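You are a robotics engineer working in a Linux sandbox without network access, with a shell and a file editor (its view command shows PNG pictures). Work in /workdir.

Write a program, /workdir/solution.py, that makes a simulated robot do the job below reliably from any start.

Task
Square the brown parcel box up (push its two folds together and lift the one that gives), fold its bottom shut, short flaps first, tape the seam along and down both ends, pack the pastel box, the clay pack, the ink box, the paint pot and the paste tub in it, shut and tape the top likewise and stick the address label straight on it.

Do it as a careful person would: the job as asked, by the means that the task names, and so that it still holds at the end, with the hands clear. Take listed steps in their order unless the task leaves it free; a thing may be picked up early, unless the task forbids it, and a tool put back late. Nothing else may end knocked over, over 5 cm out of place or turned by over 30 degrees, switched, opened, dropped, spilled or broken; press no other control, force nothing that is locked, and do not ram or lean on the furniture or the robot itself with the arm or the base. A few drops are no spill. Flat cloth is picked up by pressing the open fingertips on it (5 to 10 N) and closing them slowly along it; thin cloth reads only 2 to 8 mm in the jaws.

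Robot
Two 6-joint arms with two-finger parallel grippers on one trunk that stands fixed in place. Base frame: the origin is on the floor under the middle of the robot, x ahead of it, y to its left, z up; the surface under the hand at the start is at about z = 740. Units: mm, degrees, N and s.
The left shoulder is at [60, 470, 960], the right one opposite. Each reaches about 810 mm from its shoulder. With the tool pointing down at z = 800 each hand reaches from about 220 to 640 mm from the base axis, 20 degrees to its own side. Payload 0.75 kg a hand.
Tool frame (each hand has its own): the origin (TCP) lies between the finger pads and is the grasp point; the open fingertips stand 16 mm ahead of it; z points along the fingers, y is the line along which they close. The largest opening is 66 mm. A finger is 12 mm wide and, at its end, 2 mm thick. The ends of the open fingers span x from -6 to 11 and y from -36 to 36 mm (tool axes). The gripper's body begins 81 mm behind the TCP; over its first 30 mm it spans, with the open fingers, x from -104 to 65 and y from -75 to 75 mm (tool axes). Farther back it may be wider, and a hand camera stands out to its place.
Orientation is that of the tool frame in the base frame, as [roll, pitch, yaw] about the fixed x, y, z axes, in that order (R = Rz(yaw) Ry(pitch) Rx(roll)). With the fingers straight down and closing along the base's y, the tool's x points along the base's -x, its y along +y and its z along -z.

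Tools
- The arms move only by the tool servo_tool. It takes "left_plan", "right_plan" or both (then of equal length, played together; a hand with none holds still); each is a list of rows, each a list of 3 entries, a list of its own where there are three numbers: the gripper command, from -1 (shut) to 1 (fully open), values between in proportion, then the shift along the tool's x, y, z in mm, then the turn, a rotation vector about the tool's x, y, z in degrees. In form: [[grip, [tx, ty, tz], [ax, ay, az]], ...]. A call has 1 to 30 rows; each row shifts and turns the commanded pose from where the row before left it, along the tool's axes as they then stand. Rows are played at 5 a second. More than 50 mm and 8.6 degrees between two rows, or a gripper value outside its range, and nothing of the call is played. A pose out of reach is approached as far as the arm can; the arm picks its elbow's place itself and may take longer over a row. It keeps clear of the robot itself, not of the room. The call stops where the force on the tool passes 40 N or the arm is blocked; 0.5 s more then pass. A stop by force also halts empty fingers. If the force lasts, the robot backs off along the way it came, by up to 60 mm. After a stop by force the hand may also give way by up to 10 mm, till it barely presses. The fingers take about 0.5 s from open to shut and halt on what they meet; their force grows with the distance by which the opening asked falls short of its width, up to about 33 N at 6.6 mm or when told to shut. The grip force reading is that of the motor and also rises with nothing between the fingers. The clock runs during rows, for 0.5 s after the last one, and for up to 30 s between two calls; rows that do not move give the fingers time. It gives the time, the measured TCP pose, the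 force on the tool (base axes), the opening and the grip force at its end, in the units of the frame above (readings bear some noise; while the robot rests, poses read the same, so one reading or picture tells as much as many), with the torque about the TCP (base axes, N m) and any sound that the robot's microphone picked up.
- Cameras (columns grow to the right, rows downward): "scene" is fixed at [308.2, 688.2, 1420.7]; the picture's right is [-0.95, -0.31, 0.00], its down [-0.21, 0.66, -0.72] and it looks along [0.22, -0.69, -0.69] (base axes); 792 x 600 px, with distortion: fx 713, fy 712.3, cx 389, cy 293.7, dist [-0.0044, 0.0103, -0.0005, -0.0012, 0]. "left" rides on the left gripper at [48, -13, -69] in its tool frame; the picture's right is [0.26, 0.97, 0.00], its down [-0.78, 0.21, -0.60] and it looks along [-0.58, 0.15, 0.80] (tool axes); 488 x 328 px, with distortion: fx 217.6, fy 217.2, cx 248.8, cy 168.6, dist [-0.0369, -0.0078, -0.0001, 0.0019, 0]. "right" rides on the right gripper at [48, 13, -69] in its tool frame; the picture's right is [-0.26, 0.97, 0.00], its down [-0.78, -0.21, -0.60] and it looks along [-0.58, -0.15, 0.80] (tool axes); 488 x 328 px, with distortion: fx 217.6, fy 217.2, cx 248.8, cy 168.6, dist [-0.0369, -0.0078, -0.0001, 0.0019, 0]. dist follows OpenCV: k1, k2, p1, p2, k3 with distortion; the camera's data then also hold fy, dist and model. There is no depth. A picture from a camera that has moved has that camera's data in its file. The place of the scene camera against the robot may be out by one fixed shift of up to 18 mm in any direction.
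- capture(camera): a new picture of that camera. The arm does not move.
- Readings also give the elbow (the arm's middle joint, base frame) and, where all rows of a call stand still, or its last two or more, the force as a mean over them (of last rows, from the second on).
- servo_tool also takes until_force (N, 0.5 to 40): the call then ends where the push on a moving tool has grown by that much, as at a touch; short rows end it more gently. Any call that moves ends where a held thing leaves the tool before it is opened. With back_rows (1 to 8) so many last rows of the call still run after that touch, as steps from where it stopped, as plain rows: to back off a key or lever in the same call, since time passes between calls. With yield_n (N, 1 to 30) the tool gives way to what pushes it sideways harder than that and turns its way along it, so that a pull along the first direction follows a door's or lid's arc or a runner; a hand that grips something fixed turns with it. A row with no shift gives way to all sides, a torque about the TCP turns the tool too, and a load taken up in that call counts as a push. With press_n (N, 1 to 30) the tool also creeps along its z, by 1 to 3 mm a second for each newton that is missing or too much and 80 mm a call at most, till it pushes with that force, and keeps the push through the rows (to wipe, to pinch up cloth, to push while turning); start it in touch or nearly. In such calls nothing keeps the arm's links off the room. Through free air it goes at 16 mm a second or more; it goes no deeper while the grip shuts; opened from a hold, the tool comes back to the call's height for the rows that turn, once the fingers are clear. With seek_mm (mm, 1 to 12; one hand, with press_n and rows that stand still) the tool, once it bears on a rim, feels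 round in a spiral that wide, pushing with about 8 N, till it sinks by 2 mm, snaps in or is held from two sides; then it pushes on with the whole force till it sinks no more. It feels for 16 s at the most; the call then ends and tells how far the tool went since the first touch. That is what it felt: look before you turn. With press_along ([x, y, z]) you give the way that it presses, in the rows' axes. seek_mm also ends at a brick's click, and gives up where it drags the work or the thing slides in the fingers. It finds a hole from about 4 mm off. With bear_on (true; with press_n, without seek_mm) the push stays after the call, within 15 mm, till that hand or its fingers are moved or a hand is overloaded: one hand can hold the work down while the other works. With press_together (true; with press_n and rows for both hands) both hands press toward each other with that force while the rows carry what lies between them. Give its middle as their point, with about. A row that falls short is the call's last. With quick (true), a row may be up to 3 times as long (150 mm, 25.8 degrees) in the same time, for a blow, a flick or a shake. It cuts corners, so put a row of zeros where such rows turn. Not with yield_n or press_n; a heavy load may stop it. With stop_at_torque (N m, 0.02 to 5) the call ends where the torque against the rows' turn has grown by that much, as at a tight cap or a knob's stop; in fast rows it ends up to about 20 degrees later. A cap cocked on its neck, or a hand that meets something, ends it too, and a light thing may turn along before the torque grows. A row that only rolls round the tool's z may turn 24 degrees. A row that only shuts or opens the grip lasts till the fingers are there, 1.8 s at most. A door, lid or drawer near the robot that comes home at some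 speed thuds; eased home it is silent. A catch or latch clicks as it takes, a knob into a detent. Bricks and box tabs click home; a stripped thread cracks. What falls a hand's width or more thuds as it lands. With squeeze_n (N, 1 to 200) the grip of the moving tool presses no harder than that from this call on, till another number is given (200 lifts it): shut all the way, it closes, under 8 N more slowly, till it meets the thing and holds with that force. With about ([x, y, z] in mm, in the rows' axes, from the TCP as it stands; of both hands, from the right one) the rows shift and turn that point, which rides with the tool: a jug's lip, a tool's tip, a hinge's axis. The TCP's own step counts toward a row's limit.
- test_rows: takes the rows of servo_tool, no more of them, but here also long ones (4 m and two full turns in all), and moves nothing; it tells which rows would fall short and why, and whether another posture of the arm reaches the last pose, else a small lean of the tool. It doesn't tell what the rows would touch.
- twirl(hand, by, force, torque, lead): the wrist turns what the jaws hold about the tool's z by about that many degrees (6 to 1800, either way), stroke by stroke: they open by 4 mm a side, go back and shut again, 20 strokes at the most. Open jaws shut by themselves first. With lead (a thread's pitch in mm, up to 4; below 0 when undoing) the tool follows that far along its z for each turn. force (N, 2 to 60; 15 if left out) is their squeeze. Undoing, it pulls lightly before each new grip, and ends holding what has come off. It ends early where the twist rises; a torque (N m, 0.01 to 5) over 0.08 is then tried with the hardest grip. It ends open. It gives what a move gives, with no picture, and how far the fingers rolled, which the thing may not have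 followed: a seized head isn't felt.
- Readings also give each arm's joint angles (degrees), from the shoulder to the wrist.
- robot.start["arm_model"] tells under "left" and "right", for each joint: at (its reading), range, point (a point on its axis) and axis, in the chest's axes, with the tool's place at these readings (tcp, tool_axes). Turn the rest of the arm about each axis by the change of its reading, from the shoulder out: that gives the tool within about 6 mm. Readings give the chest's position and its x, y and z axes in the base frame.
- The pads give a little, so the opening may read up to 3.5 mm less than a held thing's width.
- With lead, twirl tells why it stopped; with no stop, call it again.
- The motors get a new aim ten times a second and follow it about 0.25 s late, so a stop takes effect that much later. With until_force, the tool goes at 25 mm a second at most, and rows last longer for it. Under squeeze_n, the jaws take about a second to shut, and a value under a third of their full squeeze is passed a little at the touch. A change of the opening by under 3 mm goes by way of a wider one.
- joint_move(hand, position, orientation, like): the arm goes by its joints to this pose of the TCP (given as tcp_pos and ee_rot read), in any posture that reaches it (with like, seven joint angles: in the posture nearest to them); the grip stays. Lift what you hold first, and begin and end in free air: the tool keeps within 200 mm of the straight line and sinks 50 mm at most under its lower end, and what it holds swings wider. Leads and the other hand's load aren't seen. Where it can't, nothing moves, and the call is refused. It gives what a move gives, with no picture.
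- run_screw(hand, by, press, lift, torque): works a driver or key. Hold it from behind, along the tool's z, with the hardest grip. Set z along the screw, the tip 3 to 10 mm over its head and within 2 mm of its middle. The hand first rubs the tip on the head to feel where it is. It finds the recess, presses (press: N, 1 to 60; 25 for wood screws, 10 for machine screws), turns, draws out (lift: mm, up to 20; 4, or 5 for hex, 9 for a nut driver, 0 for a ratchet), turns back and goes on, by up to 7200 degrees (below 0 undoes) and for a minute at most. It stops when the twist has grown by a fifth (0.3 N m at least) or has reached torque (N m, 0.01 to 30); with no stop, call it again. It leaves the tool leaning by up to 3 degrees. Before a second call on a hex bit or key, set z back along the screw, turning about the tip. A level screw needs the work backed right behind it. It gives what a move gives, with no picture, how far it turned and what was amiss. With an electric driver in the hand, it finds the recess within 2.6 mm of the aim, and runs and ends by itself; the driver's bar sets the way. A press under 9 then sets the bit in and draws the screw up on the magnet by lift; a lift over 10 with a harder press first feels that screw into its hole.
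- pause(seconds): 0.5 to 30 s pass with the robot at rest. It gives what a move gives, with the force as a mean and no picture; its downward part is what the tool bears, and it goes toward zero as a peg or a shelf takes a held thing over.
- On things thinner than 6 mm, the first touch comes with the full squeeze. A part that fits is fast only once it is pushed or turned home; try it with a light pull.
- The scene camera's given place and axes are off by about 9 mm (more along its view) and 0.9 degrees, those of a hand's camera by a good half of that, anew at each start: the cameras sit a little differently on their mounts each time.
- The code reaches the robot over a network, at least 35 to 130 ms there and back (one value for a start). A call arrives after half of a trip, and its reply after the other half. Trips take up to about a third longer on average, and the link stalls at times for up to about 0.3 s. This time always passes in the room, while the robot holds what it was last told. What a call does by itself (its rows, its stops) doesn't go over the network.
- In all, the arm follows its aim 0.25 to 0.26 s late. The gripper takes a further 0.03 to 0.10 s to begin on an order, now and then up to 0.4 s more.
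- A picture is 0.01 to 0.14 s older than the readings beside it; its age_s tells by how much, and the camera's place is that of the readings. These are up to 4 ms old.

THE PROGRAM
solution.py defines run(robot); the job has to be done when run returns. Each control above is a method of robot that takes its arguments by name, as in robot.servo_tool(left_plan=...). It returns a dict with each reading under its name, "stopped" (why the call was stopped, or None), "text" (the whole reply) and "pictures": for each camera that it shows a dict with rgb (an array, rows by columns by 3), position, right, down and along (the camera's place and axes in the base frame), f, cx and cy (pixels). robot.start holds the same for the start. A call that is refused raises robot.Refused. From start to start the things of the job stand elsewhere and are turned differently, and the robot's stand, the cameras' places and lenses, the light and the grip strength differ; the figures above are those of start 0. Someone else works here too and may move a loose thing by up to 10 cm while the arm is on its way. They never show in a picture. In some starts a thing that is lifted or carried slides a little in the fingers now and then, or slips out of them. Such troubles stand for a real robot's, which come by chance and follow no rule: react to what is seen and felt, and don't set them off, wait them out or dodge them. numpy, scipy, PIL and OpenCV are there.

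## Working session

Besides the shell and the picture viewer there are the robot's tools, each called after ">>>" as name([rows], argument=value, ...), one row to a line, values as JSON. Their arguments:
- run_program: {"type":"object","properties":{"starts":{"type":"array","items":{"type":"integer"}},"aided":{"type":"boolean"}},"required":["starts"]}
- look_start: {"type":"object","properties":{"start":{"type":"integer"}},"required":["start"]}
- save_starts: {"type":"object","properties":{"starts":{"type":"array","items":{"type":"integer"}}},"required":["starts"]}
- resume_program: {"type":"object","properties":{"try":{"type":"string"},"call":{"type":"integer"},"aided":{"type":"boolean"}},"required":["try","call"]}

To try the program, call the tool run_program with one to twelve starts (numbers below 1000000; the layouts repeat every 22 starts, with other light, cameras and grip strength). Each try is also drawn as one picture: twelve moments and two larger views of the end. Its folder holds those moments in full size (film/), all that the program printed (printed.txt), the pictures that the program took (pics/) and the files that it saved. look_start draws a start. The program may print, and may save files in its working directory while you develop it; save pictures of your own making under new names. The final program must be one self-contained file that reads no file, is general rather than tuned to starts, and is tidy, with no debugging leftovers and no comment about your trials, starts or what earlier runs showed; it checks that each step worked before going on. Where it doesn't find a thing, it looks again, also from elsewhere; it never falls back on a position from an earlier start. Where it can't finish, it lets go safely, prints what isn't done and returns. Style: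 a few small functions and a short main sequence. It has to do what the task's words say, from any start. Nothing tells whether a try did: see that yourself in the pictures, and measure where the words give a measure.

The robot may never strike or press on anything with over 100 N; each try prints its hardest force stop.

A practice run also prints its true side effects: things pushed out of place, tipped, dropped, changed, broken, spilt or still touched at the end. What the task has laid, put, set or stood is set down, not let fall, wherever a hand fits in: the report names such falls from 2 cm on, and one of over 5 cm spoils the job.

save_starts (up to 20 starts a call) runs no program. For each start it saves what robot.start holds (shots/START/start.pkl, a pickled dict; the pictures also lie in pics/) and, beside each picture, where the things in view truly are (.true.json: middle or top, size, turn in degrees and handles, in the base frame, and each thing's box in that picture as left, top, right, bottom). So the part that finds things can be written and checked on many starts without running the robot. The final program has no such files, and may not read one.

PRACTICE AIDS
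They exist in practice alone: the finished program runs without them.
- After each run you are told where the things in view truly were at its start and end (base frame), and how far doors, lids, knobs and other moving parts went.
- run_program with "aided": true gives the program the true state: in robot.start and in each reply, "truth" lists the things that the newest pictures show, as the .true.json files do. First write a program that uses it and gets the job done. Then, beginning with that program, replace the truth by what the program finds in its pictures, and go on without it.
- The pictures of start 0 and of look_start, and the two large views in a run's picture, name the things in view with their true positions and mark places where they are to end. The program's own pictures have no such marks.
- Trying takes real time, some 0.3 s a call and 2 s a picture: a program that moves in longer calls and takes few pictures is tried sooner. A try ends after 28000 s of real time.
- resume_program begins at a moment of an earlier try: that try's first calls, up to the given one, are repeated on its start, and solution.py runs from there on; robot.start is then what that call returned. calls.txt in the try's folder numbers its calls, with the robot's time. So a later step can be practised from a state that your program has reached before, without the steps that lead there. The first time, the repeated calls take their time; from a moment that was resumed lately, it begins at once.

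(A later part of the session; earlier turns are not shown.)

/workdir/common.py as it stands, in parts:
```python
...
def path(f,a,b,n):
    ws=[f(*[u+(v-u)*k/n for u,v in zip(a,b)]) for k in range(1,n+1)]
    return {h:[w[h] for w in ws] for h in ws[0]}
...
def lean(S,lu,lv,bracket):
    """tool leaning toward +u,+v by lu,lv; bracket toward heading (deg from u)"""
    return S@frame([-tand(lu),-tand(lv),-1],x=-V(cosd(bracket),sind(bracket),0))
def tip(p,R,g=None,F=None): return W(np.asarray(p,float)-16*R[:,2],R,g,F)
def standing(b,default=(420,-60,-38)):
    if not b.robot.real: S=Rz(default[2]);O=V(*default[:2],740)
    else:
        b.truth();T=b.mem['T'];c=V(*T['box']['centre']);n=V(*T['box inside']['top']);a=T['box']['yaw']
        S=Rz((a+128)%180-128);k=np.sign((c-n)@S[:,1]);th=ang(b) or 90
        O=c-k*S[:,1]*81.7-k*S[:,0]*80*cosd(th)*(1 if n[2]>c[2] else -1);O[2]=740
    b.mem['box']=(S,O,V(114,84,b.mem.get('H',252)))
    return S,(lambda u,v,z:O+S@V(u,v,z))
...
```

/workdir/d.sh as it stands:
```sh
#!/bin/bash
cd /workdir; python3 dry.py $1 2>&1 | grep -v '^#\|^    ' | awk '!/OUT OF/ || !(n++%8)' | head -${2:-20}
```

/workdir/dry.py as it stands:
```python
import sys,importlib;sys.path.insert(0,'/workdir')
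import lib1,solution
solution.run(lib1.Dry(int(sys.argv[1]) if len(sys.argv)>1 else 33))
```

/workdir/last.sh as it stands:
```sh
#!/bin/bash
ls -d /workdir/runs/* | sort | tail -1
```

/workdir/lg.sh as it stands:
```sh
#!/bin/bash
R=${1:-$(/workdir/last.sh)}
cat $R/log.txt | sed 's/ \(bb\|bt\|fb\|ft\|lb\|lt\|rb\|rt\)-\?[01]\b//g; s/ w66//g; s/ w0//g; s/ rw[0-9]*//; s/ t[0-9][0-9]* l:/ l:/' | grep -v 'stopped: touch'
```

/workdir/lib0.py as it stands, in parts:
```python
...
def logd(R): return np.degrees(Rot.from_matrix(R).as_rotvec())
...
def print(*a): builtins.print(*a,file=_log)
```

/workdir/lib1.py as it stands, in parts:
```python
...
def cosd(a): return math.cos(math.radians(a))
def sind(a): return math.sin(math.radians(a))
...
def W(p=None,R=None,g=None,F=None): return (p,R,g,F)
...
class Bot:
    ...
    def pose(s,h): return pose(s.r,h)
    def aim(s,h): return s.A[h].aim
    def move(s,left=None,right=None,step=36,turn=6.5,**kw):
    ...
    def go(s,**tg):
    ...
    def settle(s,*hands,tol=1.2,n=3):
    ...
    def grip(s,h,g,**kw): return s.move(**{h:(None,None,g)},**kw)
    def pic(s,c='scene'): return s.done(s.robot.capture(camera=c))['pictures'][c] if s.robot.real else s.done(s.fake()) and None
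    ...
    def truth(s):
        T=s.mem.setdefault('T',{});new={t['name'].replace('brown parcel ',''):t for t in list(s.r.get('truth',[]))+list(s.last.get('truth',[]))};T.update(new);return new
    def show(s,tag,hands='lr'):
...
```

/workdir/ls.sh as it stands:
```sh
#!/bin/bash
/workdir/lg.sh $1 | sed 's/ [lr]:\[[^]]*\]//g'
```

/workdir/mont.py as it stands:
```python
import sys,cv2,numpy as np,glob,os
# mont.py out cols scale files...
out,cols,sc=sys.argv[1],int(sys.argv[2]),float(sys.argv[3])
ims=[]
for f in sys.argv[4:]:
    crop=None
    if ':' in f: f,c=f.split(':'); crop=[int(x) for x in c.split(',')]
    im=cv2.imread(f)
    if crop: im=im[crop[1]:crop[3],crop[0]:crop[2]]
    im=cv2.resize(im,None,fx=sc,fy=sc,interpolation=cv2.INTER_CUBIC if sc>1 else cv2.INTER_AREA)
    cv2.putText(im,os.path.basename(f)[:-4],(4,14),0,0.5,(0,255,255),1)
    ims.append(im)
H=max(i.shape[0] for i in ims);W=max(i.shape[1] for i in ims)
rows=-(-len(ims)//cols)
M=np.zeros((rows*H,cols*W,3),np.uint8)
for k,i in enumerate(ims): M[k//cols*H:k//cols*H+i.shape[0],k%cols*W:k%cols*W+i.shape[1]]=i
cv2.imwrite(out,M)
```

View /workdir/v/a.png

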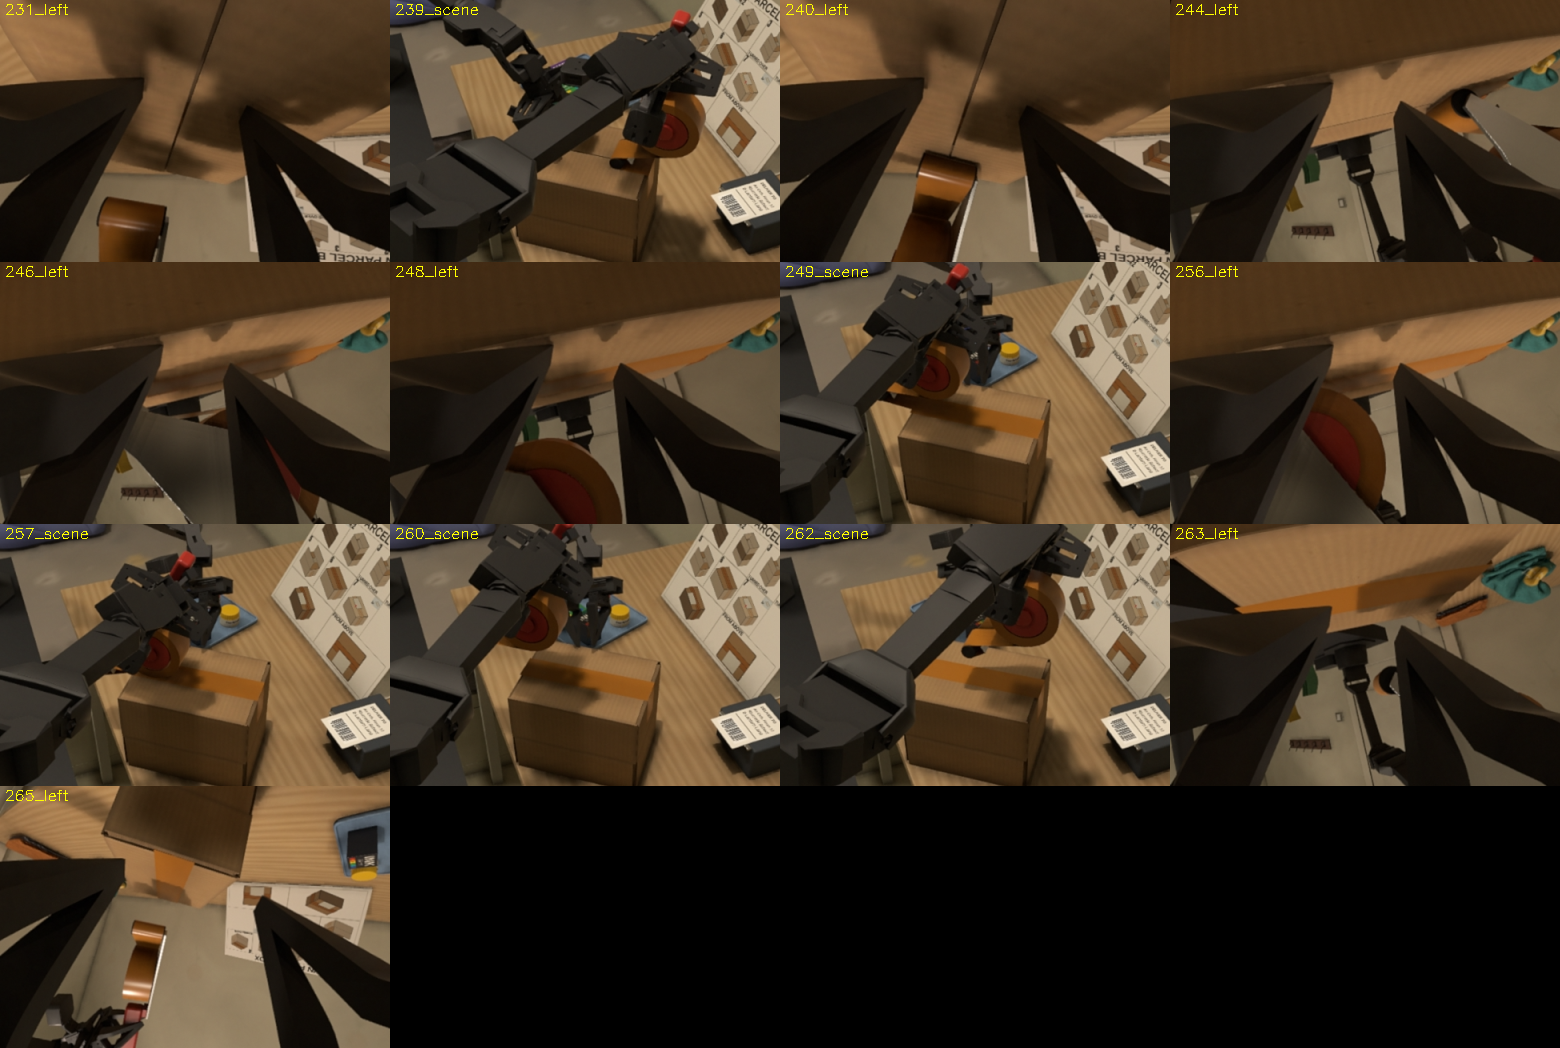

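```bash
cd /workdir; R=$(./last.sh); rm v/a.png; python3 mont.py v/a.png 3 2 $R/pics/265_left.png:120,20,320,200 $R/pics/263_left.png:60,20,260,200 $R/pics/262_scene.png:270,240,470,420
```

```text
(no output)
```

View /workdir/v/a.png

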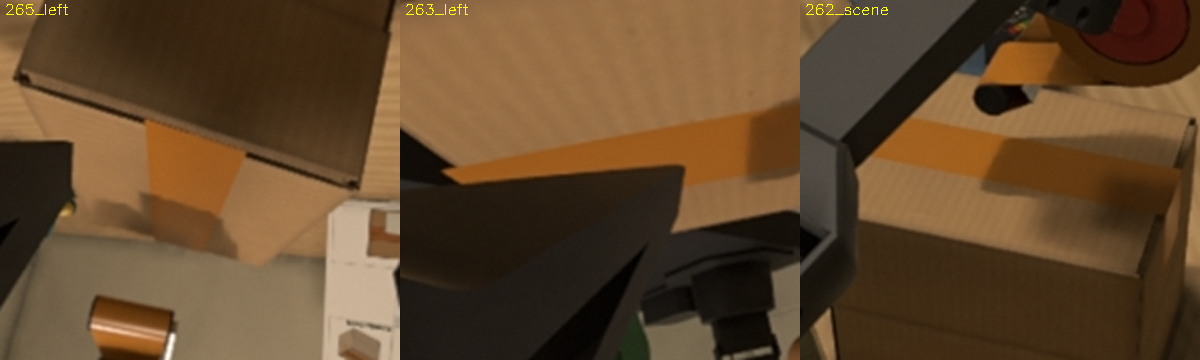

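```bash
cd /workdir; cat >> common.py <<'E'

def gunaxes(be=58): return np.array([[cosd(be),0,sind(be)],[0,-1,0],[sind(be),0,-cosd(be)]]).T
def gun(p,lean,yaw=0,be=58,RO=V(192,-31,0)):
    G=gunaxes(be);Rg=Rz(yaw)@Ry(-lean)@np.array([-Z,X,-Y]).T
    return np.array(p,float)-Rg@RO,Rg@G.T
E
cat > solution.py <<'E'
import sys,time; sys.path.insert(0,'/workdir')
from common import *
def run(robot):
    b=Bot(robot,('049_start33',152));b.mem['H']=176
    S,P=standing(b,(415,-58,-38));u_=S[:,0];v_=S[:,1];psi=math.degrees(math.atan2(u_[1],u_[0]))
    def tg(tag):
        b.show(tag);t=b.truth().get('red tape gun');O=P(0,0,0);p,R=b.pose('right')
        if t: print('    gun in tool',(V(*t['centre'])-p)@R,t['yaw'],t['tilt'],t['size'],'rot',logd(R@b.aim('right')[1].T)@S)
    RG=gunaxes(5).T
    b.go(right=W(V(440,-397,850),RG));b.settle('right');b.pic('right')
    b.move(right=W(V(450,-397,764),RG),step=12);b.settle('right');b.grip('right',-1);b.pic();tg('grip')
    for a in (15,30,45,60,70):
        b.move(right=W(V(450+120*(1-cosd(a)),-397,764+200*sind(a))),step=15);b.pic();tg(a)
    b.move(right=W(V(450,-397,1020)));b.pic();tg('lift')
    b.move(right=W(V(450,-397,1020),gunaxes(25).T));b.pic();tg('tilt')
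    G=gunaxes(58);A=b.A['right'];A.at=G@V(192,-31,0);A.load=(2.5,G@V(90,10,0))
    g=lambda u,z,l,F=None:W(*gun(P(u,0,z),l,psi),None,F)
    b.go(right=W(*gun(P(190,-60,200),-8,psi)));b.move(right=g(130,210,0));b.pic();b.pic('left');tg('near')
E
./d.sh 33
```

```text
(no output)
```

>>> resume_program(try="049_start33", call=152, aided=true)

```text
start 33: the program ran to its end; ended at 304 s after 27 calls; force stops 0; side effects: pc carton back bottom is still touched; pc carton front bottom is still touched; pc gun is still touched; picture: runs/055_start33/film.png
truly, at the start (base frame, mm): brown parcel box middle [465.0, -25.0, 742.0], turned -90.0 degrees; pastel box middle [524.0, 411.0, 757.0], turned 19.0 degrees; brown parcel box inside top [425.0, -25.0, 823.0], turned -90.0 degrees; clay pack middle [508.0, 320.0, 760.0], turned 19.0 degrees; ink box middle [529.0, 243.0, 773.0], turned 19.0 degrees; paint pot middle [607.0, 355.0, 769.0], turned 109.0 degrees; paste tub middle [619.0, 274.0, 764.0], turned 109.0 degrees; address label middle [679.0, -180.0, 815.0], turned -90.0 degrees; goods tray middle [550.0, 335.0, 745.0], turned 19.0 degrees; brown parcel box front bottom flap middle [379.0, -25.0, 742.0], turned to 0.0 degrees (shut 90.0, open 0.0); brown parcel box left bottom flap middle [383.0, 5.0, 748.0], turned to 0.0 degrees (shut 90.0, open 0.0); brown parcel box back bottom flap middle [379.0, -185.0, 751.0], turned to 0.0 degrees (shut 90.0, open 0.0); brown parcel box right bottom flap middle [383.0, -215.0, 745.0], turned to -0.0 degrees (shut 90.0, open 0.0); brown parcel box left wall middle [465.0, 5.0, 748.0], turned to 2.0 degrees (shut 90.0, open 0.0); brown parcel box back wall middle [465.0, -185.0, 751.0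], turned to 178.0 degrees (shut 90.0, open 0.0); brown parcel box right wall middle [465.0, -215.0, 745.0], turned to 2.0 degrees (shut 90.0, open 0.0)
truly, at the end (base frame, mm): brown parcel box middle [465.0, 7.0, 866.0], turned 142.0 degrees; pastel box middle [524.0, 411.0, 757.0], turned 19.0 degrees; brown parcel box inside top [415.0, -58.0, 906.0], turned 142.0 degrees; clay pack middle [508.0, 320.0, 760.0], turned 19.0 degrees; ink box middle [529.0, 243.0, 773.0], turned 19.0 degrees; paint pot middle [607.0, 355.0, 769.0], turned 109.0 degrees; paste tub middle [619.0, 274.0, 764.0], turned 109.0 degrees; address label middle [679.0, -180.0, 815.0], turned -90.0 degrees; brown parcel box right bottom flap middle [359.0, -14.0, 908.0], turned to 90.0 degrees (shut 90.0, open 0.0); brown parcel box front bottom flap middle [440.0, -25.0, 912.0], turned to 90.3 degrees (shut 90.0, open 0.0); brown parcel box back bottom flap middle [389.0, -90.0, 913.0], turned to 89.1 degrees (shut 90.0, open 0.0); red tape gun middle [539.0, -185.0, 1094.0], turned -134.0 degrees; brown parcel box back wall middle [364.0, -122.0, 866.0], turned to 90.1 degrees (shut 90.0, open 0.0); brown parcel box left bottom flap middle [471.0, -102.0, 908.0], turned to 90.0 degrees (shut 90.0, open 0.0); brown parcel box left wall middle [503.0, -127.0, 866.0], turned to 89.9 degrees (shut 90.0, open 0.0); brown parcel box back top flap middle [365.0, -122.0, 780.0], turned to 0.8 degrees (shut 90.0, open 0.0)
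truly, parts that move: brown parcel box front bottom flap turns from 90 (shut) to 0 (open) degrees: 0 at the start, 0 to 90.3 on the way, 90.3 at the end; brown parcel box left bottom flap turns from 90 (shut) to 0 (open) degrees: 0 at the start, 0 to 90 on the way, 90 at the end; brown parcel box back bottom flap turns from 90 (shut) to 0 (open) degrees: 0 at the start, 0 to 89.1 on the way, 89.1 at the end; brown parcel box right bottom flap turns from 90 (shut) to 0 (open) degrees: -0 at the start, -0 to 90 on the way, 90 at the end; brown parcel box left wall turns from 90 (shut) to 0 (open) degrees: 2 at the start, 2 to 89.9 on the way, 89.9 at the end; brown parcel box back wall turns from 90 (shut) to 0 (open) degrees: 178 at the start, 90.1 to 178 on the way, 90.1 at the end; brown parcel box right wall turns from 90 (shut) to 0 (open) degrees: 2 at the start, 2 to 89.9 on the way, 89.9 at the end; brown parcel box back top flap turns from 90 (shut) to 0 (open) degrees: 0.9 at the start, 0.8 to 0.9 on the way, 0.8 at the end
```

```bash
cd /workdir; ./ls.sh | sed 's/| box.*//'; R=$(./last.sh); ls $R/pics; rm v/a.png; python3 mont.py v/a.png 4 0.5 $R/pics/*.png
```

```text
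#161 grip e[1 -1 9] F[0 0 15] w49 e[1 0 1] F[4 0 -1] w22 
    gun in tool [ 46.3 -14.9   0.2] -3.0 0 [307.0, 125.0, 58.0] rot [ 0.5 -0.3 -0.8]
#163 15 e[1 -1 9] F[0 0 14] w49 e[-2 0 -4] F[2 1 -8] w22 
    gun in tool [ 48.  -15.5  10.6] 0.0 15 [307.0, 125.0, 58.0] rot [-0.1  0.4  0.1]
#165 30 e[1 -1 9] F[0 1 15] w49 e[-2 -1 -4] F[0 0 -8] w22 
    gun in tool [ 46.8 -16.   23.7] -1.0 31 [307.0, 125.0, 58.0] rot [-0.1  0.6 -0.1]
#167 45 e[1 -1 9] F[0 -1 15] w49 e[-2 -1 -4] F[1 1 -7] w22 
    gun in tool [ 42.7 -15.7  32.7] -1.0 45 [307.0, 125.0, 58.0] rot [-0.1  0.7 -0.3]
#169 60 e[1 -1 9] F[0 -1 14] w49 e[-2 -1 -2] F[-5 -1 -5] w22 
    gun in tool [ 42.9 -14.7  32.9] -1.0 45 [307.0, 125.0, 58.0] rot [ 0.5  0.6 -0. ]
#171 70 e[1 -1 9] F[0 -1 15] w49 e[-2 -1 -1] F[-5 0 -5] w22 
    gun in tool [ 43.6 -16.   33.7] -1.0 45 [307.0, 125.0, 58.0] rot [ 0.4  0.7 -0.1]
#173 lift e[1 -1 9] F[1 0 14] w49 e[0 0 -3] F[7 1 -4] w22 
    gun in tool [ 42.7 -15.   33.9] -1.0 45 [307.0, 125.0, 58.0] rot [ 0.3  1.  -0.1]
#175 tilt e[1 -1 9] F[1 0 14] w49 e[-2 -1 -4] F[5 1 -4] w22 
    gun in tool [ 42.5 -14.8  34. ] -1.0 25 [307.0, 125.0, 58.0] rot [-0.1  1.2  0.1]
#179 near e[1 -1 9] F[1 0 15] w49 e[-4 0 5] F[-5 -3 -7] w22 
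    gun in tool [ 47.1 -19.3  32.4] -134.0 80 [307.0, 125.0, 58.0] rot [1.2 0.6 0.2]
199_scene.json
199_scene.png
202_right.json
202_right.png
209_scene.json
209_scene.png
211_scene.json
211_scene.png
213_scene.json
213_scene.png
215_scene.json
215_scene.png
217_scene.json
217_scene.png
219_scene.json
219_scene.png
221_scene.json
221_scene.png
223_scene.json
223_scene.png
226_scene.json
226_scene.png
227_left.json
227_left.png
```

View /workdir/v/a.png

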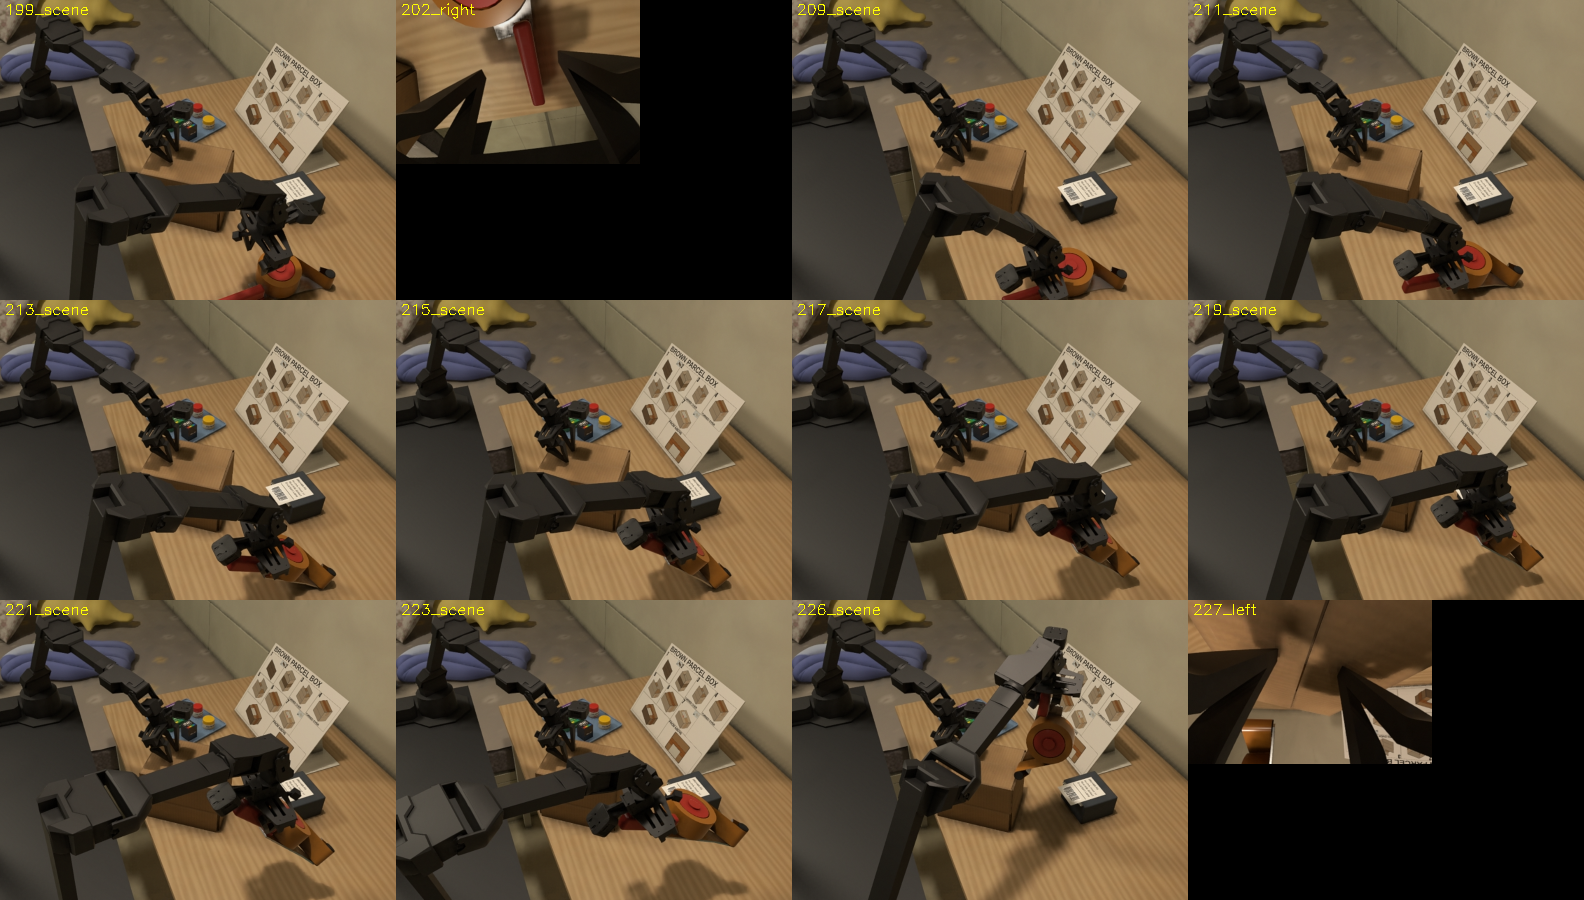

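```bash
cd /workdir; sed -i 's/def gunaxes(be=58)/def gunaxes(be=49)/; s/def gun(p,lean,yaw=0,be=58/def gun(p,lean,yaw=0,be=49/' common.py; cat > solution.py <<'E'
import sys,time; sys.path.insert(0,'/workdir')
from common import *
def run(robot):
    b=Bot(robot,('055_start33',179));b.mem['H']=176
    S,P=standing(b,(415,-58,-38));u_=S[:,0];v_=S[:,1];psi=math.degrees(math.atan2(u_[1],u_[0]))
    G=gunaxes();A=b.A['right'];A.at=G@V(192,-31,0);A.load=(2.2,G@V(90,10,0))
    def tg(tag):
        b.show(tag);t=b.truth().get('red tape gun');O=P(0,0,0);p,R=b.pose('right')
        if t: print('    roller read',(p+R@A.at-O)@S,'gun in tool',(V(*t['centre'])-p)@R@G,'tilt',t['tilt'],'T',b.r['right_wrist_torque'])
    g=lambda u,z,l,F=None:W(*gun(P(u,3,z),l,psi),None,F)
    b.move(right=g(160,210,-10));b.pic('left');tg('above');b.move(right=g(150,120,-10))
    b.move(right=g(126,120,-10),step=6)
    b.move(right=g(125,120,-10,-4.5*u_),left=W(F=-12*Z+2*u_));tg('press')
    b.move(right=[g(125,160,-10),g(124,185,-10,-1*u_),g(120,194,-10,0*Z),g(103,194,-10)],step=5);tg('over');b.move(right=[g(103,184,-10),g(103,184,-10,-6*Z),g(40,184,0)],step=5);b.pic('left');tg('top')
    RL=lean(S,-10,40,-100)
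    b.move(left=W(P(-60,0,230),F=0*Z))
    b.move(left=tip(P(-30,58,215),RL,0));b.move(left=tip(P(-30,56,168),RL,F=-10*Z),step=10);tg('left on')
    b.move(right=[g(-60,184,15),g(-100,184,55,-4*Z)],step=6,turn=3);b.pic();tg('end')
    b.move(right=[g(-116,184,55,-2*Z),g(-132,180,55,0*Z),g(-130,160,55)],step=5);tg('round')
    b.move(right=g(-125,160,55,4.5*u_),left=W(F=-10*Z-2*u_));tg('wall')
    b.move(right=g(-125,120,55),step=4);b.pic();b.pic('left');tg('down')
    for l in (48,42,36,30,24):
        r=b.move(right=g(-125,119,l,3*u_),turn=3);tg(l)
        if 'snap' in r['text']: break
    b.move(right=g(-150,115,l,0*Z),left=W(F=-10*Z),step=6);tg('off');b.move(right=g(-170,230,l));b.pic()
    b.move(right=g(0,260,0),left=W(P(-30,85,230),F=0*Z));b.pic();tg('free')
    b.go(left=W(P(-230,20,220),lean(S,-45,0,0),1));b.pic('left')
E
./d.sh 33
```

```text
  WARN #209 box left [ 30  26  22  19  15  12   9   7   5   6  10  12  15  18  20  25  31  38  46  54  62  70  78  88  98 109]
```

>>> resume_program(try="055_start33", call=179, aided=true)

```text
start 33: the program crashed; ended at 354 s after 22 calls; force stops 0; side effects: pc carton front bottom is still touched; pc gun is still touched; picture: runs/056_start33/film.png
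truly, at the start (base frame, mm): brown parcel box middle [465.0, -25.0, 742.0], turned -90.0 degrees; pastel box middle [524.0, 411.0, 757.0], turned 19.0 degrees; brown parcel box inside top [425.0, -25.0, 823.0], turned -90.0 degrees; clay pack middle [508.0, 320.0, 760.0], turned 19.0 degrees; ink box middle [529.0, 243.0, 773.0], turned 19.0 degrees; paint pot middle [607.0, 355.0, 769.0], turned 109.0 degrees; paste tub middle [619.0, 274.0, 764.0], turned 109.0 degrees; address label middle [679.0, -180.0, 815.0], turned -90.0 degrees; goods tray middle [550.0, 335.0, 745.0], turned 19.0 degrees; brown parcel box front bottom flap middle [379.0, -25.0, 742.0], turned to 0.0 degrees (shut 90.0, open 0.0); brown parcel box left bottom flap middle [383.0, 5.0, 748.0], turned to 0.0 degrees (shut 90.0, open 0.0); brown parcel box back bottom flap middle [379.0, -185.0, 751.0], turned to 0.0 degrees (shut 90.0, open 0.0); brown parcel box right bottom flap middle [383.0, -215.0, 745.0], turned to -0.0 degrees (shut 90.0, open 0.0); brown parcel box left wall middle [465.0, 5.0, 748.0], turned to 2.0 degrees (shut 90.0, open 0.0); brown parcel box back wall middle [465.0, -185.0, 751.0], turned to 178.0 degrees (shut 90.0, open 0.0); brown parcel box right wall middle [465.0, -215.0, 745.0], turned to 2.0 degrees (shut 90.0, open 0.0)
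truly, at the end (base frame, mm): brown parcel box middle [464.0, 3.0, 866.0], turned 142.0 degrees; pastel box middle [524.0, 411.0, 757.0], turned 19.0 degrees; brown parcel box inside top [413.0, -61.0, 906.0], turned 142.0 degrees; clay pack middle [508.0, 320.0, 760.0], turned 19.0 degrees; ink box middle [529.0, 243.0, 773.0], turned 19.0 degrees; paint pot middle [607.0, 355.0, 769.0], turned 109.0 degrees; paste tub middle [619.0, 274.0, 764.0], turned 109.0 degrees; address label middle [679.0, -180.0, 815.0], turned -90.0 degrees; brown parcel box front bottom flap middle [439.0, -29.0, 915.0], turned to 85.1 degrees (shut 90.0, open 0.0); brown parcel box right bottom flap middle [361.0, -18.0, 908.0], turned to 89.6 degrees (shut 90.0, open 0.0); red tape gun middle [212.0, 66.0, 1062.0], turned -53.0 degrees; brown parcel box right wall middle [327.0, 5.0, 866.0], turned to 92.2 degrees (shut 90.0, open 0.0); brown parcel box back bottom flap middle [388.0, -105.0, 937.0], turned to 52.2 degrees (shut 90.0, open 0.0); brown parcel box left bottom flap middle [471.0, -108.0, 909.0], turned to 89.2 degrees (shut 90.0, open 0.0); brown parcel box back wall middle [368.0, -130.0, 866.0], turned to 87.8 degrees (shut 90.0, open 0.0); brown parcel box left wall middle [504.0, -132.0, 866.0], turned to 92.2 degrees (shut 90.0, open 0.0)
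truly, parts that move: brown parcel box front bottom flap turns from 90 (shut) to 0 (open) degrees: 0 at the start, 0 to 90.3 on the way, 85.1 at the end; brown parcel box left bottom flap turns from 90 (shut) to 0 (open) degrees: 0 at the start, 0 to 90 on the way, 89.2 at the end; brown parcel box back bottom flap turns from 90 (shut) to 0 (open) degrees: 0 at the start, 0 to 90.3 on the way, 52.2 at the end; brown parcel box right bottom flap turns from 90 (shut) to 0 (open) degrees: -0 at the start, -0 to 90 on the way, 89.6 at the end; brown parcel box left wall turns from 90 (shut) to 0 (open) degrees: 2 at the start, 2 to 92.3 on the way, 92.2 at the end; brown parcel box back wall turns from 90 (shut) to 0 (open) degrees: 178 at the start, 87.7 to 178 on the way, 87.8 at the end; brown parcel box right wall turns from 90 (shut) to 0 (open) degrees: 2 at the start, 2 to 92.3 on the way, 92.2 at the end
Traceback (most recent call last):
  File "solution.py", line 25, in run
    b.move(right=g(-150,115,l,0*Z),left=W(F=-10*Z),step=6);tg('off');b.move(right=g(-170,230,l));b.pic()
                                                                     ~~~~~~^^^^^^^^^^^^^^^^^^^^^
  File "/workdir/lib1.py", line 98, in move
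    print('  FELL SHORT:',re.search(r'.*out of reach.*',r['text']).group(0));s.done(r);raise RuntimeError('fell short')
                                                                                       ^^^^^^^^^^^^^^^^^^^^^^^^^^^^^^^^
RuntimeError: fell short
```

```bash
cd /workdir; ./ls.sh; R=$(./last.sh); rm v/a.png; python3 mont.py v/a.png 4 0.8 $(for f in $(ls $R/pics/*.png | tail -8); do case $f in *scene*) echo $f:100,130,588,458;; *) echo $f;; esac; done)
```

```text
#181 above e[1 -1 9] F[0 1 14] w49 e[0 -5 6] F[-8 -3 -9] w22 | box[465 7 866] y142 t90 bb89 fb90 lb90 lw90 rb90
    roller read [161.5   3.3 216.6] gun in tool [56.1 18.4 12.1] tilt 89 T [-0.02, -0.07, -0.02]
#184 press e[1 -1 9] F[0 0 17] w49 e[-3 4 8] F[11 0 -5] w24 | box[465 7 866] y142 t90 bb89 fb90 lb90 lw90 rb90
    roller read [110.    9.9 131.6] gun in tool [55.4 22.2 13.6] tilt 90 T [-0.72, -1.18, -0.11]
  #185 heard: rip
#185 over e[1 -1 9] F[0 -1 17] w49 e[0 -1 4] F[10 4 0] w22 | box[465 7 866] y142 t90 bb89 fb90 lb90 lw90 rb90
    roller read [100.    4.2 198.9] gun in tool [58.5 19.5 15.3] tilt 88 T [0.03, 0.12, 0.11]
#187 top e[1 -1 9] F[0 0 18] w49 e[1 -9 9] F[5 3 6] w22 | box[465 7 866] y142 t90 bb90 fb90 lb90 lw90 rb90
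    roller read [ 48.7  -2.  193. ] gun in tool [58.6 18.5 15.1] tilt 88 T [0.12, 0.28, 0.03]
#190 left on e[5 5 13] F[-3 4 26] w34 e[0 -9 9] F[3 1 5] w22 | box[464 6 866] y142 t90 bb90 fb86 lb90 lw90 rb90
    roller read [ 48.6  -2.6 192.5] gun in tool [58.2 18.6 15.8] tilt 88 T [0.13, 0.24, 0.02]
  #191 heard: snap
#193 end e[3 3 13] F[-2 3 25] w33 e[-3 -2 -1] F[1 -8 -2] w23 | box[463 4 866] y142 t90 bb90 fb86 lb90 lw90 rb90
    roller read [-105.3   -1.7  178.9] gun in tool [56.  24.8 17.1] tilt 88 T [-0.13, -0.16, 0.12]
#194 round e[3 3 13] F[-2 2 25] w33 e[-5 0 16] F[-3 10 -4] w22 | box[463 3 866] y142 t90 bb53 fb86 lb90 lw90 rb89
    roller read [-133.7    7.6  176.3] gun in tool [61.4 21.5 18.5] tilt 93 T [0.27, 0.3, -0.13]
  #195 heard: rip
#195 wall e[3 3 13] F[-1 0 25] w32 e[6 -3 16] F[-3 10 -4] w23 | box[463 3 866] y142 t90 bb53 fb86 lb89 lw92 rb90
    roller read [-113.8   10.1  181.3] gun in tool [62.8 14.3 21.8] tilt 95 T [0.85, 0.93, 0.12]
#198 down e[3 3 13] F[1 0 24] w32 e[7 -4 18] F[-4 2 -2] w23 | box[463 3 866] y142 t90 bb53 fb86 lb89 lw92 rb90
    roller read [-110.7    8.7  145.4] gun in tool [61.1 13.2 25.6] tilt 95 T [0.6, 0.79, -0.27]
  #199 heard: snap
#199 48 e[3 3 13] F[1 0 24] w32 e[6 -4 12] F[-3 11 -4] w23 | box[463 3 866] y142 t90 bb53 fb86 lb89 lw92 rb90
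    roller read [-111.     9.   137.3] gun in tool [60.4 13.7 25.6] tilt 93 T [0.41, 0.41, -0.2]
#200 off e[3 3 13] F[-2 3 25] w33 e[1 -1 12] F[0 -9 -5] w22 | box[464 3 866] y142 t90 bb52 fb85 lb89 lw92 rb90
    roller read [-146.8    8.3  128.4] gun in tool [60.1 15.1 25.9] tilt 92 T [0.33, 0.1, 0.09]
OUT OF REACH right [ 190.3  121.7 1092.8] 605.6536256717327
OUT OF REACH right [ 186.4  124.8 1121.5] 620.3547004726657
  FELL SHORT: right hand out of reach, approached as far as the arm can: row 4 (row 4: the arm is stretched; short by 23.0 mm and 0.0 degrees)
```

View /workdir/v/a.png

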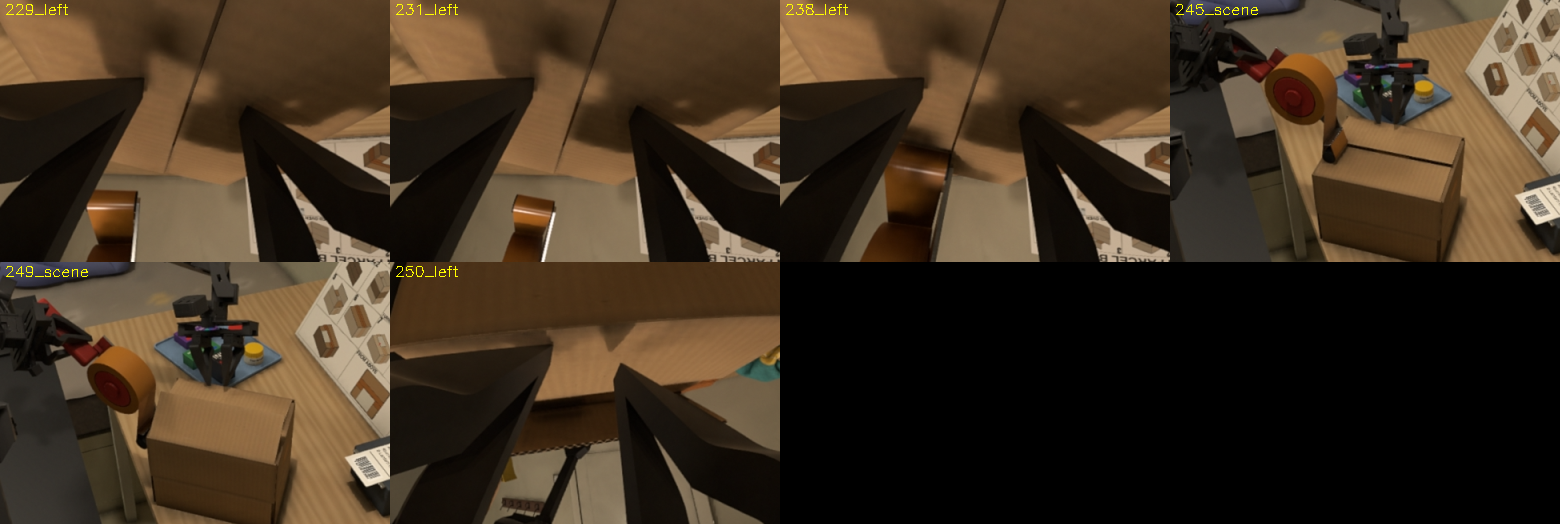

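```bash
cd /workdir; R=$(./last.sh); rm v/a.png; python3 mont.py v/a.png 3 2.4 $R/pics/238_left.png:90,140,290,310 runs/054_start33/pics/240_left.png:90,140,290,310 $R/pics/245_scene.png:270,270,470,440; for r in 054 056; do grep -c . runs/${r}_start33/printed.txt; done; cat $R/calls.txt | sed -n '182,200p' | tr '\n' ';'
```

```text
0
12
182 307.1 s servo_tool;183 308.7 s servo_tool;184 309.8 s servo_tool;185 314.6 s servo_tool;186 320.2 s servo_tool;187 320.4 s capture;188 322.2 s servo_tool;189 326.1 s servo_tool;190 327.9 s servo_tool;191 334.7 s servo_tool;192 340.6 s servo_tool;193 340.8 s capture;194 344.2 s servo_tool;195 345.3 s servo_tool;196 348.1 s servo_tool;197 348.3 s capture;198 348.6 s capture;199 349.9 s servo_tool;200 351.7 s servo_tool;
```

View /workdir/v/a.png

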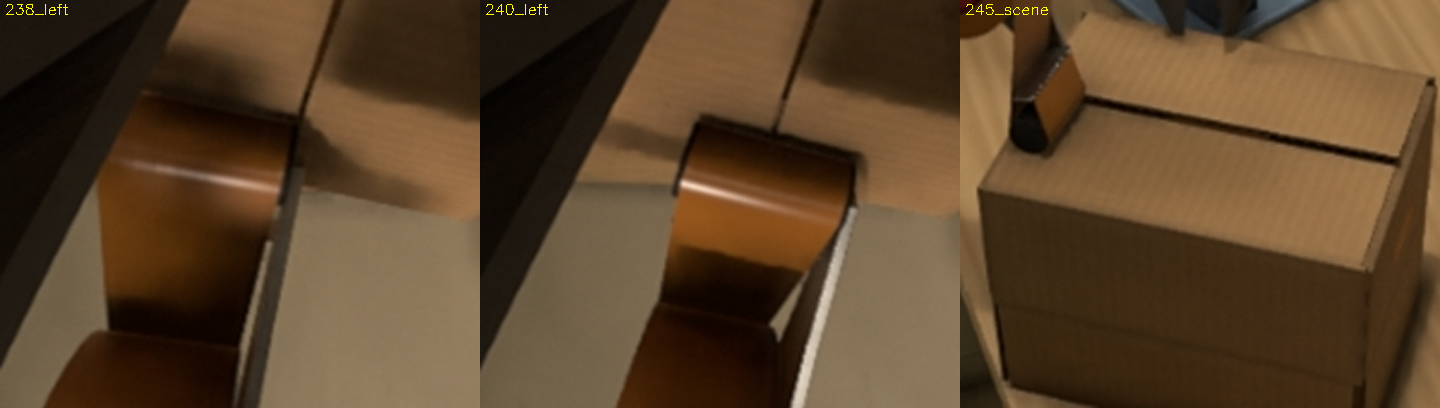

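```bash
cd /workdir; sed -i 's/def gunaxes(be=49)/def gunaxes(be=50)/; s/def gun(p,lean,yaw=0,be=49,RO=V(192,-31,0))/def gun(p,lean,yaw=0,be=50,RO=V(200,-29,14))/' common.py; python3 - <<'E'
s=open('solution.py').read()
s=s.replace("A.at=G@V(192,-31,0)","A.at=G@V(200,-29,14)").replace("g(103,184,-10,-6*Z),g(40,184,0)","g(103,184,-10,-8*Z),g(40,184,0)")
s=s.replace("g(120,194,-10,0*Z),g(103,194,-10)","g(120,190,-10,0*Z),g(103,190,-10)").replace("P(-30,58,215)","P(-30,50,215)").replace("P(-30,56,168)","P(-30,48,168)")
s=s.replace("b.move(right=g(-170,230,l));b.pic()","b.move(right=g(-150,200,10));b.pic()").replace("(48,42,36,30,24)","(52,46,40,34)").replace(",55",",60")
s=s.replace("b.move(right=[g(-60,184,15),g(-100,184,60,-4*Z)],step=6,turn=3);","b.move(right=g(-70,184,15),step=6);tg('mid');b.move(right=g(-100,184,60,-5*Z),step=6,turn=3);")
s=s.replace("g(-130,160,60)","g(-130,150,60)").replace("g(-125,160,60,4.5*u_)","g(-125,150,60,4.5*u_)").replace("g(-125,120,60)","g(-125,110,60)").replace("g(-125,119,l","g(-125,109,l")
open('solution.py','w').write(s)
E
./d.sh 33
```

```text
OUT OF REACH right [ 601.4 -182.1 1141.9] 610.9474366209229
  WARN #209 box left [ 30  26  22  19  15  12   9   7   5   6  10  12  15  18  20  25  31  38  46  54  62  70  78  88  98 109]
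```

>>> resume_program(try="055_start33", call=179, aided=true)

```text
start 33: the program crashed; ended at 306 s after 1 calls; force stops 0; side effects: pc carton back bottom is still touched; pc carton front bottom is still touched; pc gun is still touched; picture: runs/057_start33/film.png
truly, at the start (base frame, mm): brown parcel box middle [465.0, -25.0, 742.0], turned -90.0 degrees; pastel box middle [524.0, 411.0, 757.0], turned 19.0 degrees; brown parcel box inside top [425.0, -25.0, 823.0], turned -90.0 degrees; clay pack middle [508.0, 320.0, 760.0], turned 19.0 degrees; ink box middle [529.0, 243.0, 773.0], turned 19.0 degrees; paint pot middle [607.0, 355.0, 769.0], turned 109.0 degrees; paste tub middle [619.0, 274.0, 764.0], turned 109.0 degrees; address label middle [679.0, -180.0, 815.0], turned -90.0 degrees; goods tray middle [550.0, 335.0, 745.0], turned 19.0 degrees; brown parcel box front bottom flap middle [379.0, -25.0, 742.0], turned to 0.0 degrees (shut 90.0, open 0.0); brown parcel box left bottom flap middle [383.0, 5.0, 748.0], turned to 0.0 degrees (shut 90.0, open 0.0); brown parcel box back bottom flap middle [379.0, -185.0, 751.0], turned to 0.0 degrees (shut 90.0, open 0.0); brown parcel box right bottom flap middle [383.0, -215.0, 745.0], turned to -0.0 degrees (shut 90.0, open 0.0); brown parcel box left wall middle [465.0, 5.0, 748.0], turned to 2.0 degrees (shut 90.0, open 0.0); brown parcel box back wall middle [465.0, -185.0, 751.0], turned to 178.0 degrees (shut 90.0, open 0.0); brown parcel box right wall middle [465.0, -215.0, 745.0], turned to 2.0 degrees (shut 90.0, open 0.0)
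truly, at the end (base frame, mm): brown parcel box middle [465.0, 7.0, 866.0], turned 142.0 degrees; pastel box middle [524.0, 411.0, 757.0], turned 19.0 degrees; brown parcel box inside top [415.0, -58.0, 906.0], turned 142.0 degrees; clay pack middle [508.0, 320.0, 760.0], turned 19.0 degrees; ink box middle [529.0, 243.0, 773.0], turned 19.0 degrees; paint pot middle [607.0, 355.0, 769.0], turned 109.0 degrees; paste tub middle [619.0, 274.0, 764.0], turned 109.0 degrees; address label middle [679.0, -180.0, 815.0], turned -90.0 degrees; brown parcel box right bottom flap middle [359.0, -14.0, 908.0], turned to 90.0 degrees (shut 90.0, open 0.0); brown parcel box front bottom flap middle [440.0, -25.0, 912.0], turned to 90.3 degrees (shut 90.0, open 0.0); brown parcel box back bottom flap middle [389.0, -90.0, 913.0], turned to 89.1 degrees (shut 90.0, open 0.0); red tape gun middle [593.0, -206.0, 1068.0], turned 165.0 degrees; brown parcel box right wall middle [326.0, 11.0, 866.0], turned to 89.9 degrees (shut 90.0, open 0.0); brown parcel box back wall middle [364.0, -122.0, 866.0], turned to 90.1 degrees (shut 90.0, open 0.0); brown parcel box left bottom flap middle [471.0, -102.0, 908.0], turned to 90.0 degrees (shut 90.0, open 0.0); brown parcel box right top flap middle [327.0, 11.0, 784.0], turned to 0.1 degrees (shut 90.0, open 0.0)
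truly, parts that move: brown parcel box front bottom flap turns from 90 (shut) to 0 (open) degrees: 0 at the start, 0 to 90.3 on the way, 90.3 at the end; brown parcel box left bottom flap turns from 90 (shut) to 0 (open) degrees: 0 at the start, 0 to 90 on the way, 90 at the end; brown parcel box back bottom flap turns from 90 (shut) to 0 (open) degrees: 0 at the start, 0 to 89.1 on the way, 89.1 at the end; brown parcel box right bottom flap turns from 90 (shut) to 0 (open) degrees: -0 at the start, -0 to 90 on the way, 90 at the end; brown parcel box left wall turns from 90 (shut) to 0 (open) degrees: 2 at the start, 2 to 89.9 on the way, 89.9 at the end; brown parcel box back wall turns from 90 (shut) to 0 (open) degrees: 178 at the start, 90.1 to 178 on the way, 90.1 at the end; brown parcel box right wall turns from 90 (shut) to 0 (open) degrees: 2 at the start, 2 to 89.9 on the way, 89.9 at the end; brown parcel box back top flap turns from 90 (shut) to 0 (open) degrees: 0.8 at the start, 0.8 to 0.8 on the way, 0.8 at the end
Traceback (most recent call last):
  File "solution.py", line 11, in run
    b.move(right=g(160,210,-10));b.pic('left');tg('above');b.move(right=g(150,120,-10))
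    ~~~~~~^^^^^^^^^^^^^^^^^^^^^^
  File "/workdir/lib1.py", line 98, in move
    print('  FELL SHORT:',re.search(r'.*out of reach.*',r['text']).group(0));s.done(r);raise RuntimeError('fell short')
                                                                                       ^^^^^^^^^^^^^^^^^^^^^^^^^^^^^^^^
RuntimeError: fell short
```

```bash
cd /workdir; ./ls.sh; R=$(./last.sh); rm v/a.png; python3 mont.py v/a.png 4 0.7 $(for f in $(ls $R/pics/*.png | tail -8); do case $f in *scene*) echo $f:100,130,588,458;; *) echo $f;; esac; done)
```

```text
OUT OF REACH right [ 601.  -181.4 1141.9] 610.8206948818045
  FELL SHORT: right hand out of reach, approached as far as the arm can: row 2 (row 2: the arm is stretched; short by 5.0 mm and 1.0 degrees)
```

View /workdir/v/a.png

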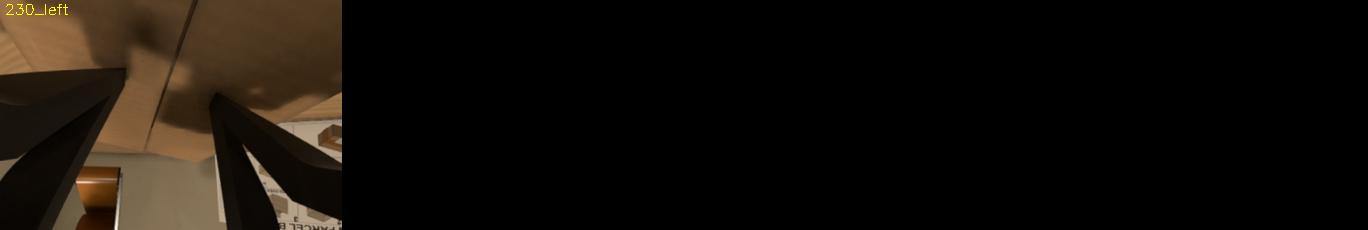

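```bash
cd /workdir; sed -i 's/g(160,210,-10)/g(150,190,-5)/; s/g(0,260,0)/g(0,215,0)/' solution.py; cat >> common.py <<'E'
def safe(f):
    def run(robot):
        try: f(robot)
        except Exception as e:
            import traceback;print('EXC',repr(e)[:200],[(x.name,x.lineno) for x in traceback.extract_tb(e.__traceback__)[1:]])
    return run
E
sed -i 's/^def run/@safe\ndef run/' solution.py; ./d.sh 33
```

```text
OUT OF REACH right [ 199.5  131.9 1046.1] 606.1964832364646
  WARN #209 box left [ 30  26  22  19  15  12   9   7   5   6  10  12  15  18  20  25  31  38  46  54  62  70  78  88  98 109]
```

```bash
cd /workdir; sed -i 's/,60/,56/g; s/g(-150,115,l/g(-140,105,l/; s/g(-150,200,10)/g(-145,110,10));b.move(right=g(-145,200,0)/' solution.py; ./d.sh 33 | grep -v box
```

```text
OUT OF REACH right [ 203.6  128.8 1055.9] 604.6449078462881
```

```bash
cd /workdir; sed -i 's/g(-116,184,56,-2\*Z),g(-132,180,56,0\*Z),g(-130,150,56)/g(-114,182,52,-2*Z),g(-130,172,52,0*Z),g(-130,150,56)/; s/g(-100,184,56/g(-100,184,52/' solution.py; ./d.sh 33 | grep -v box
```

```text
(no output)
```

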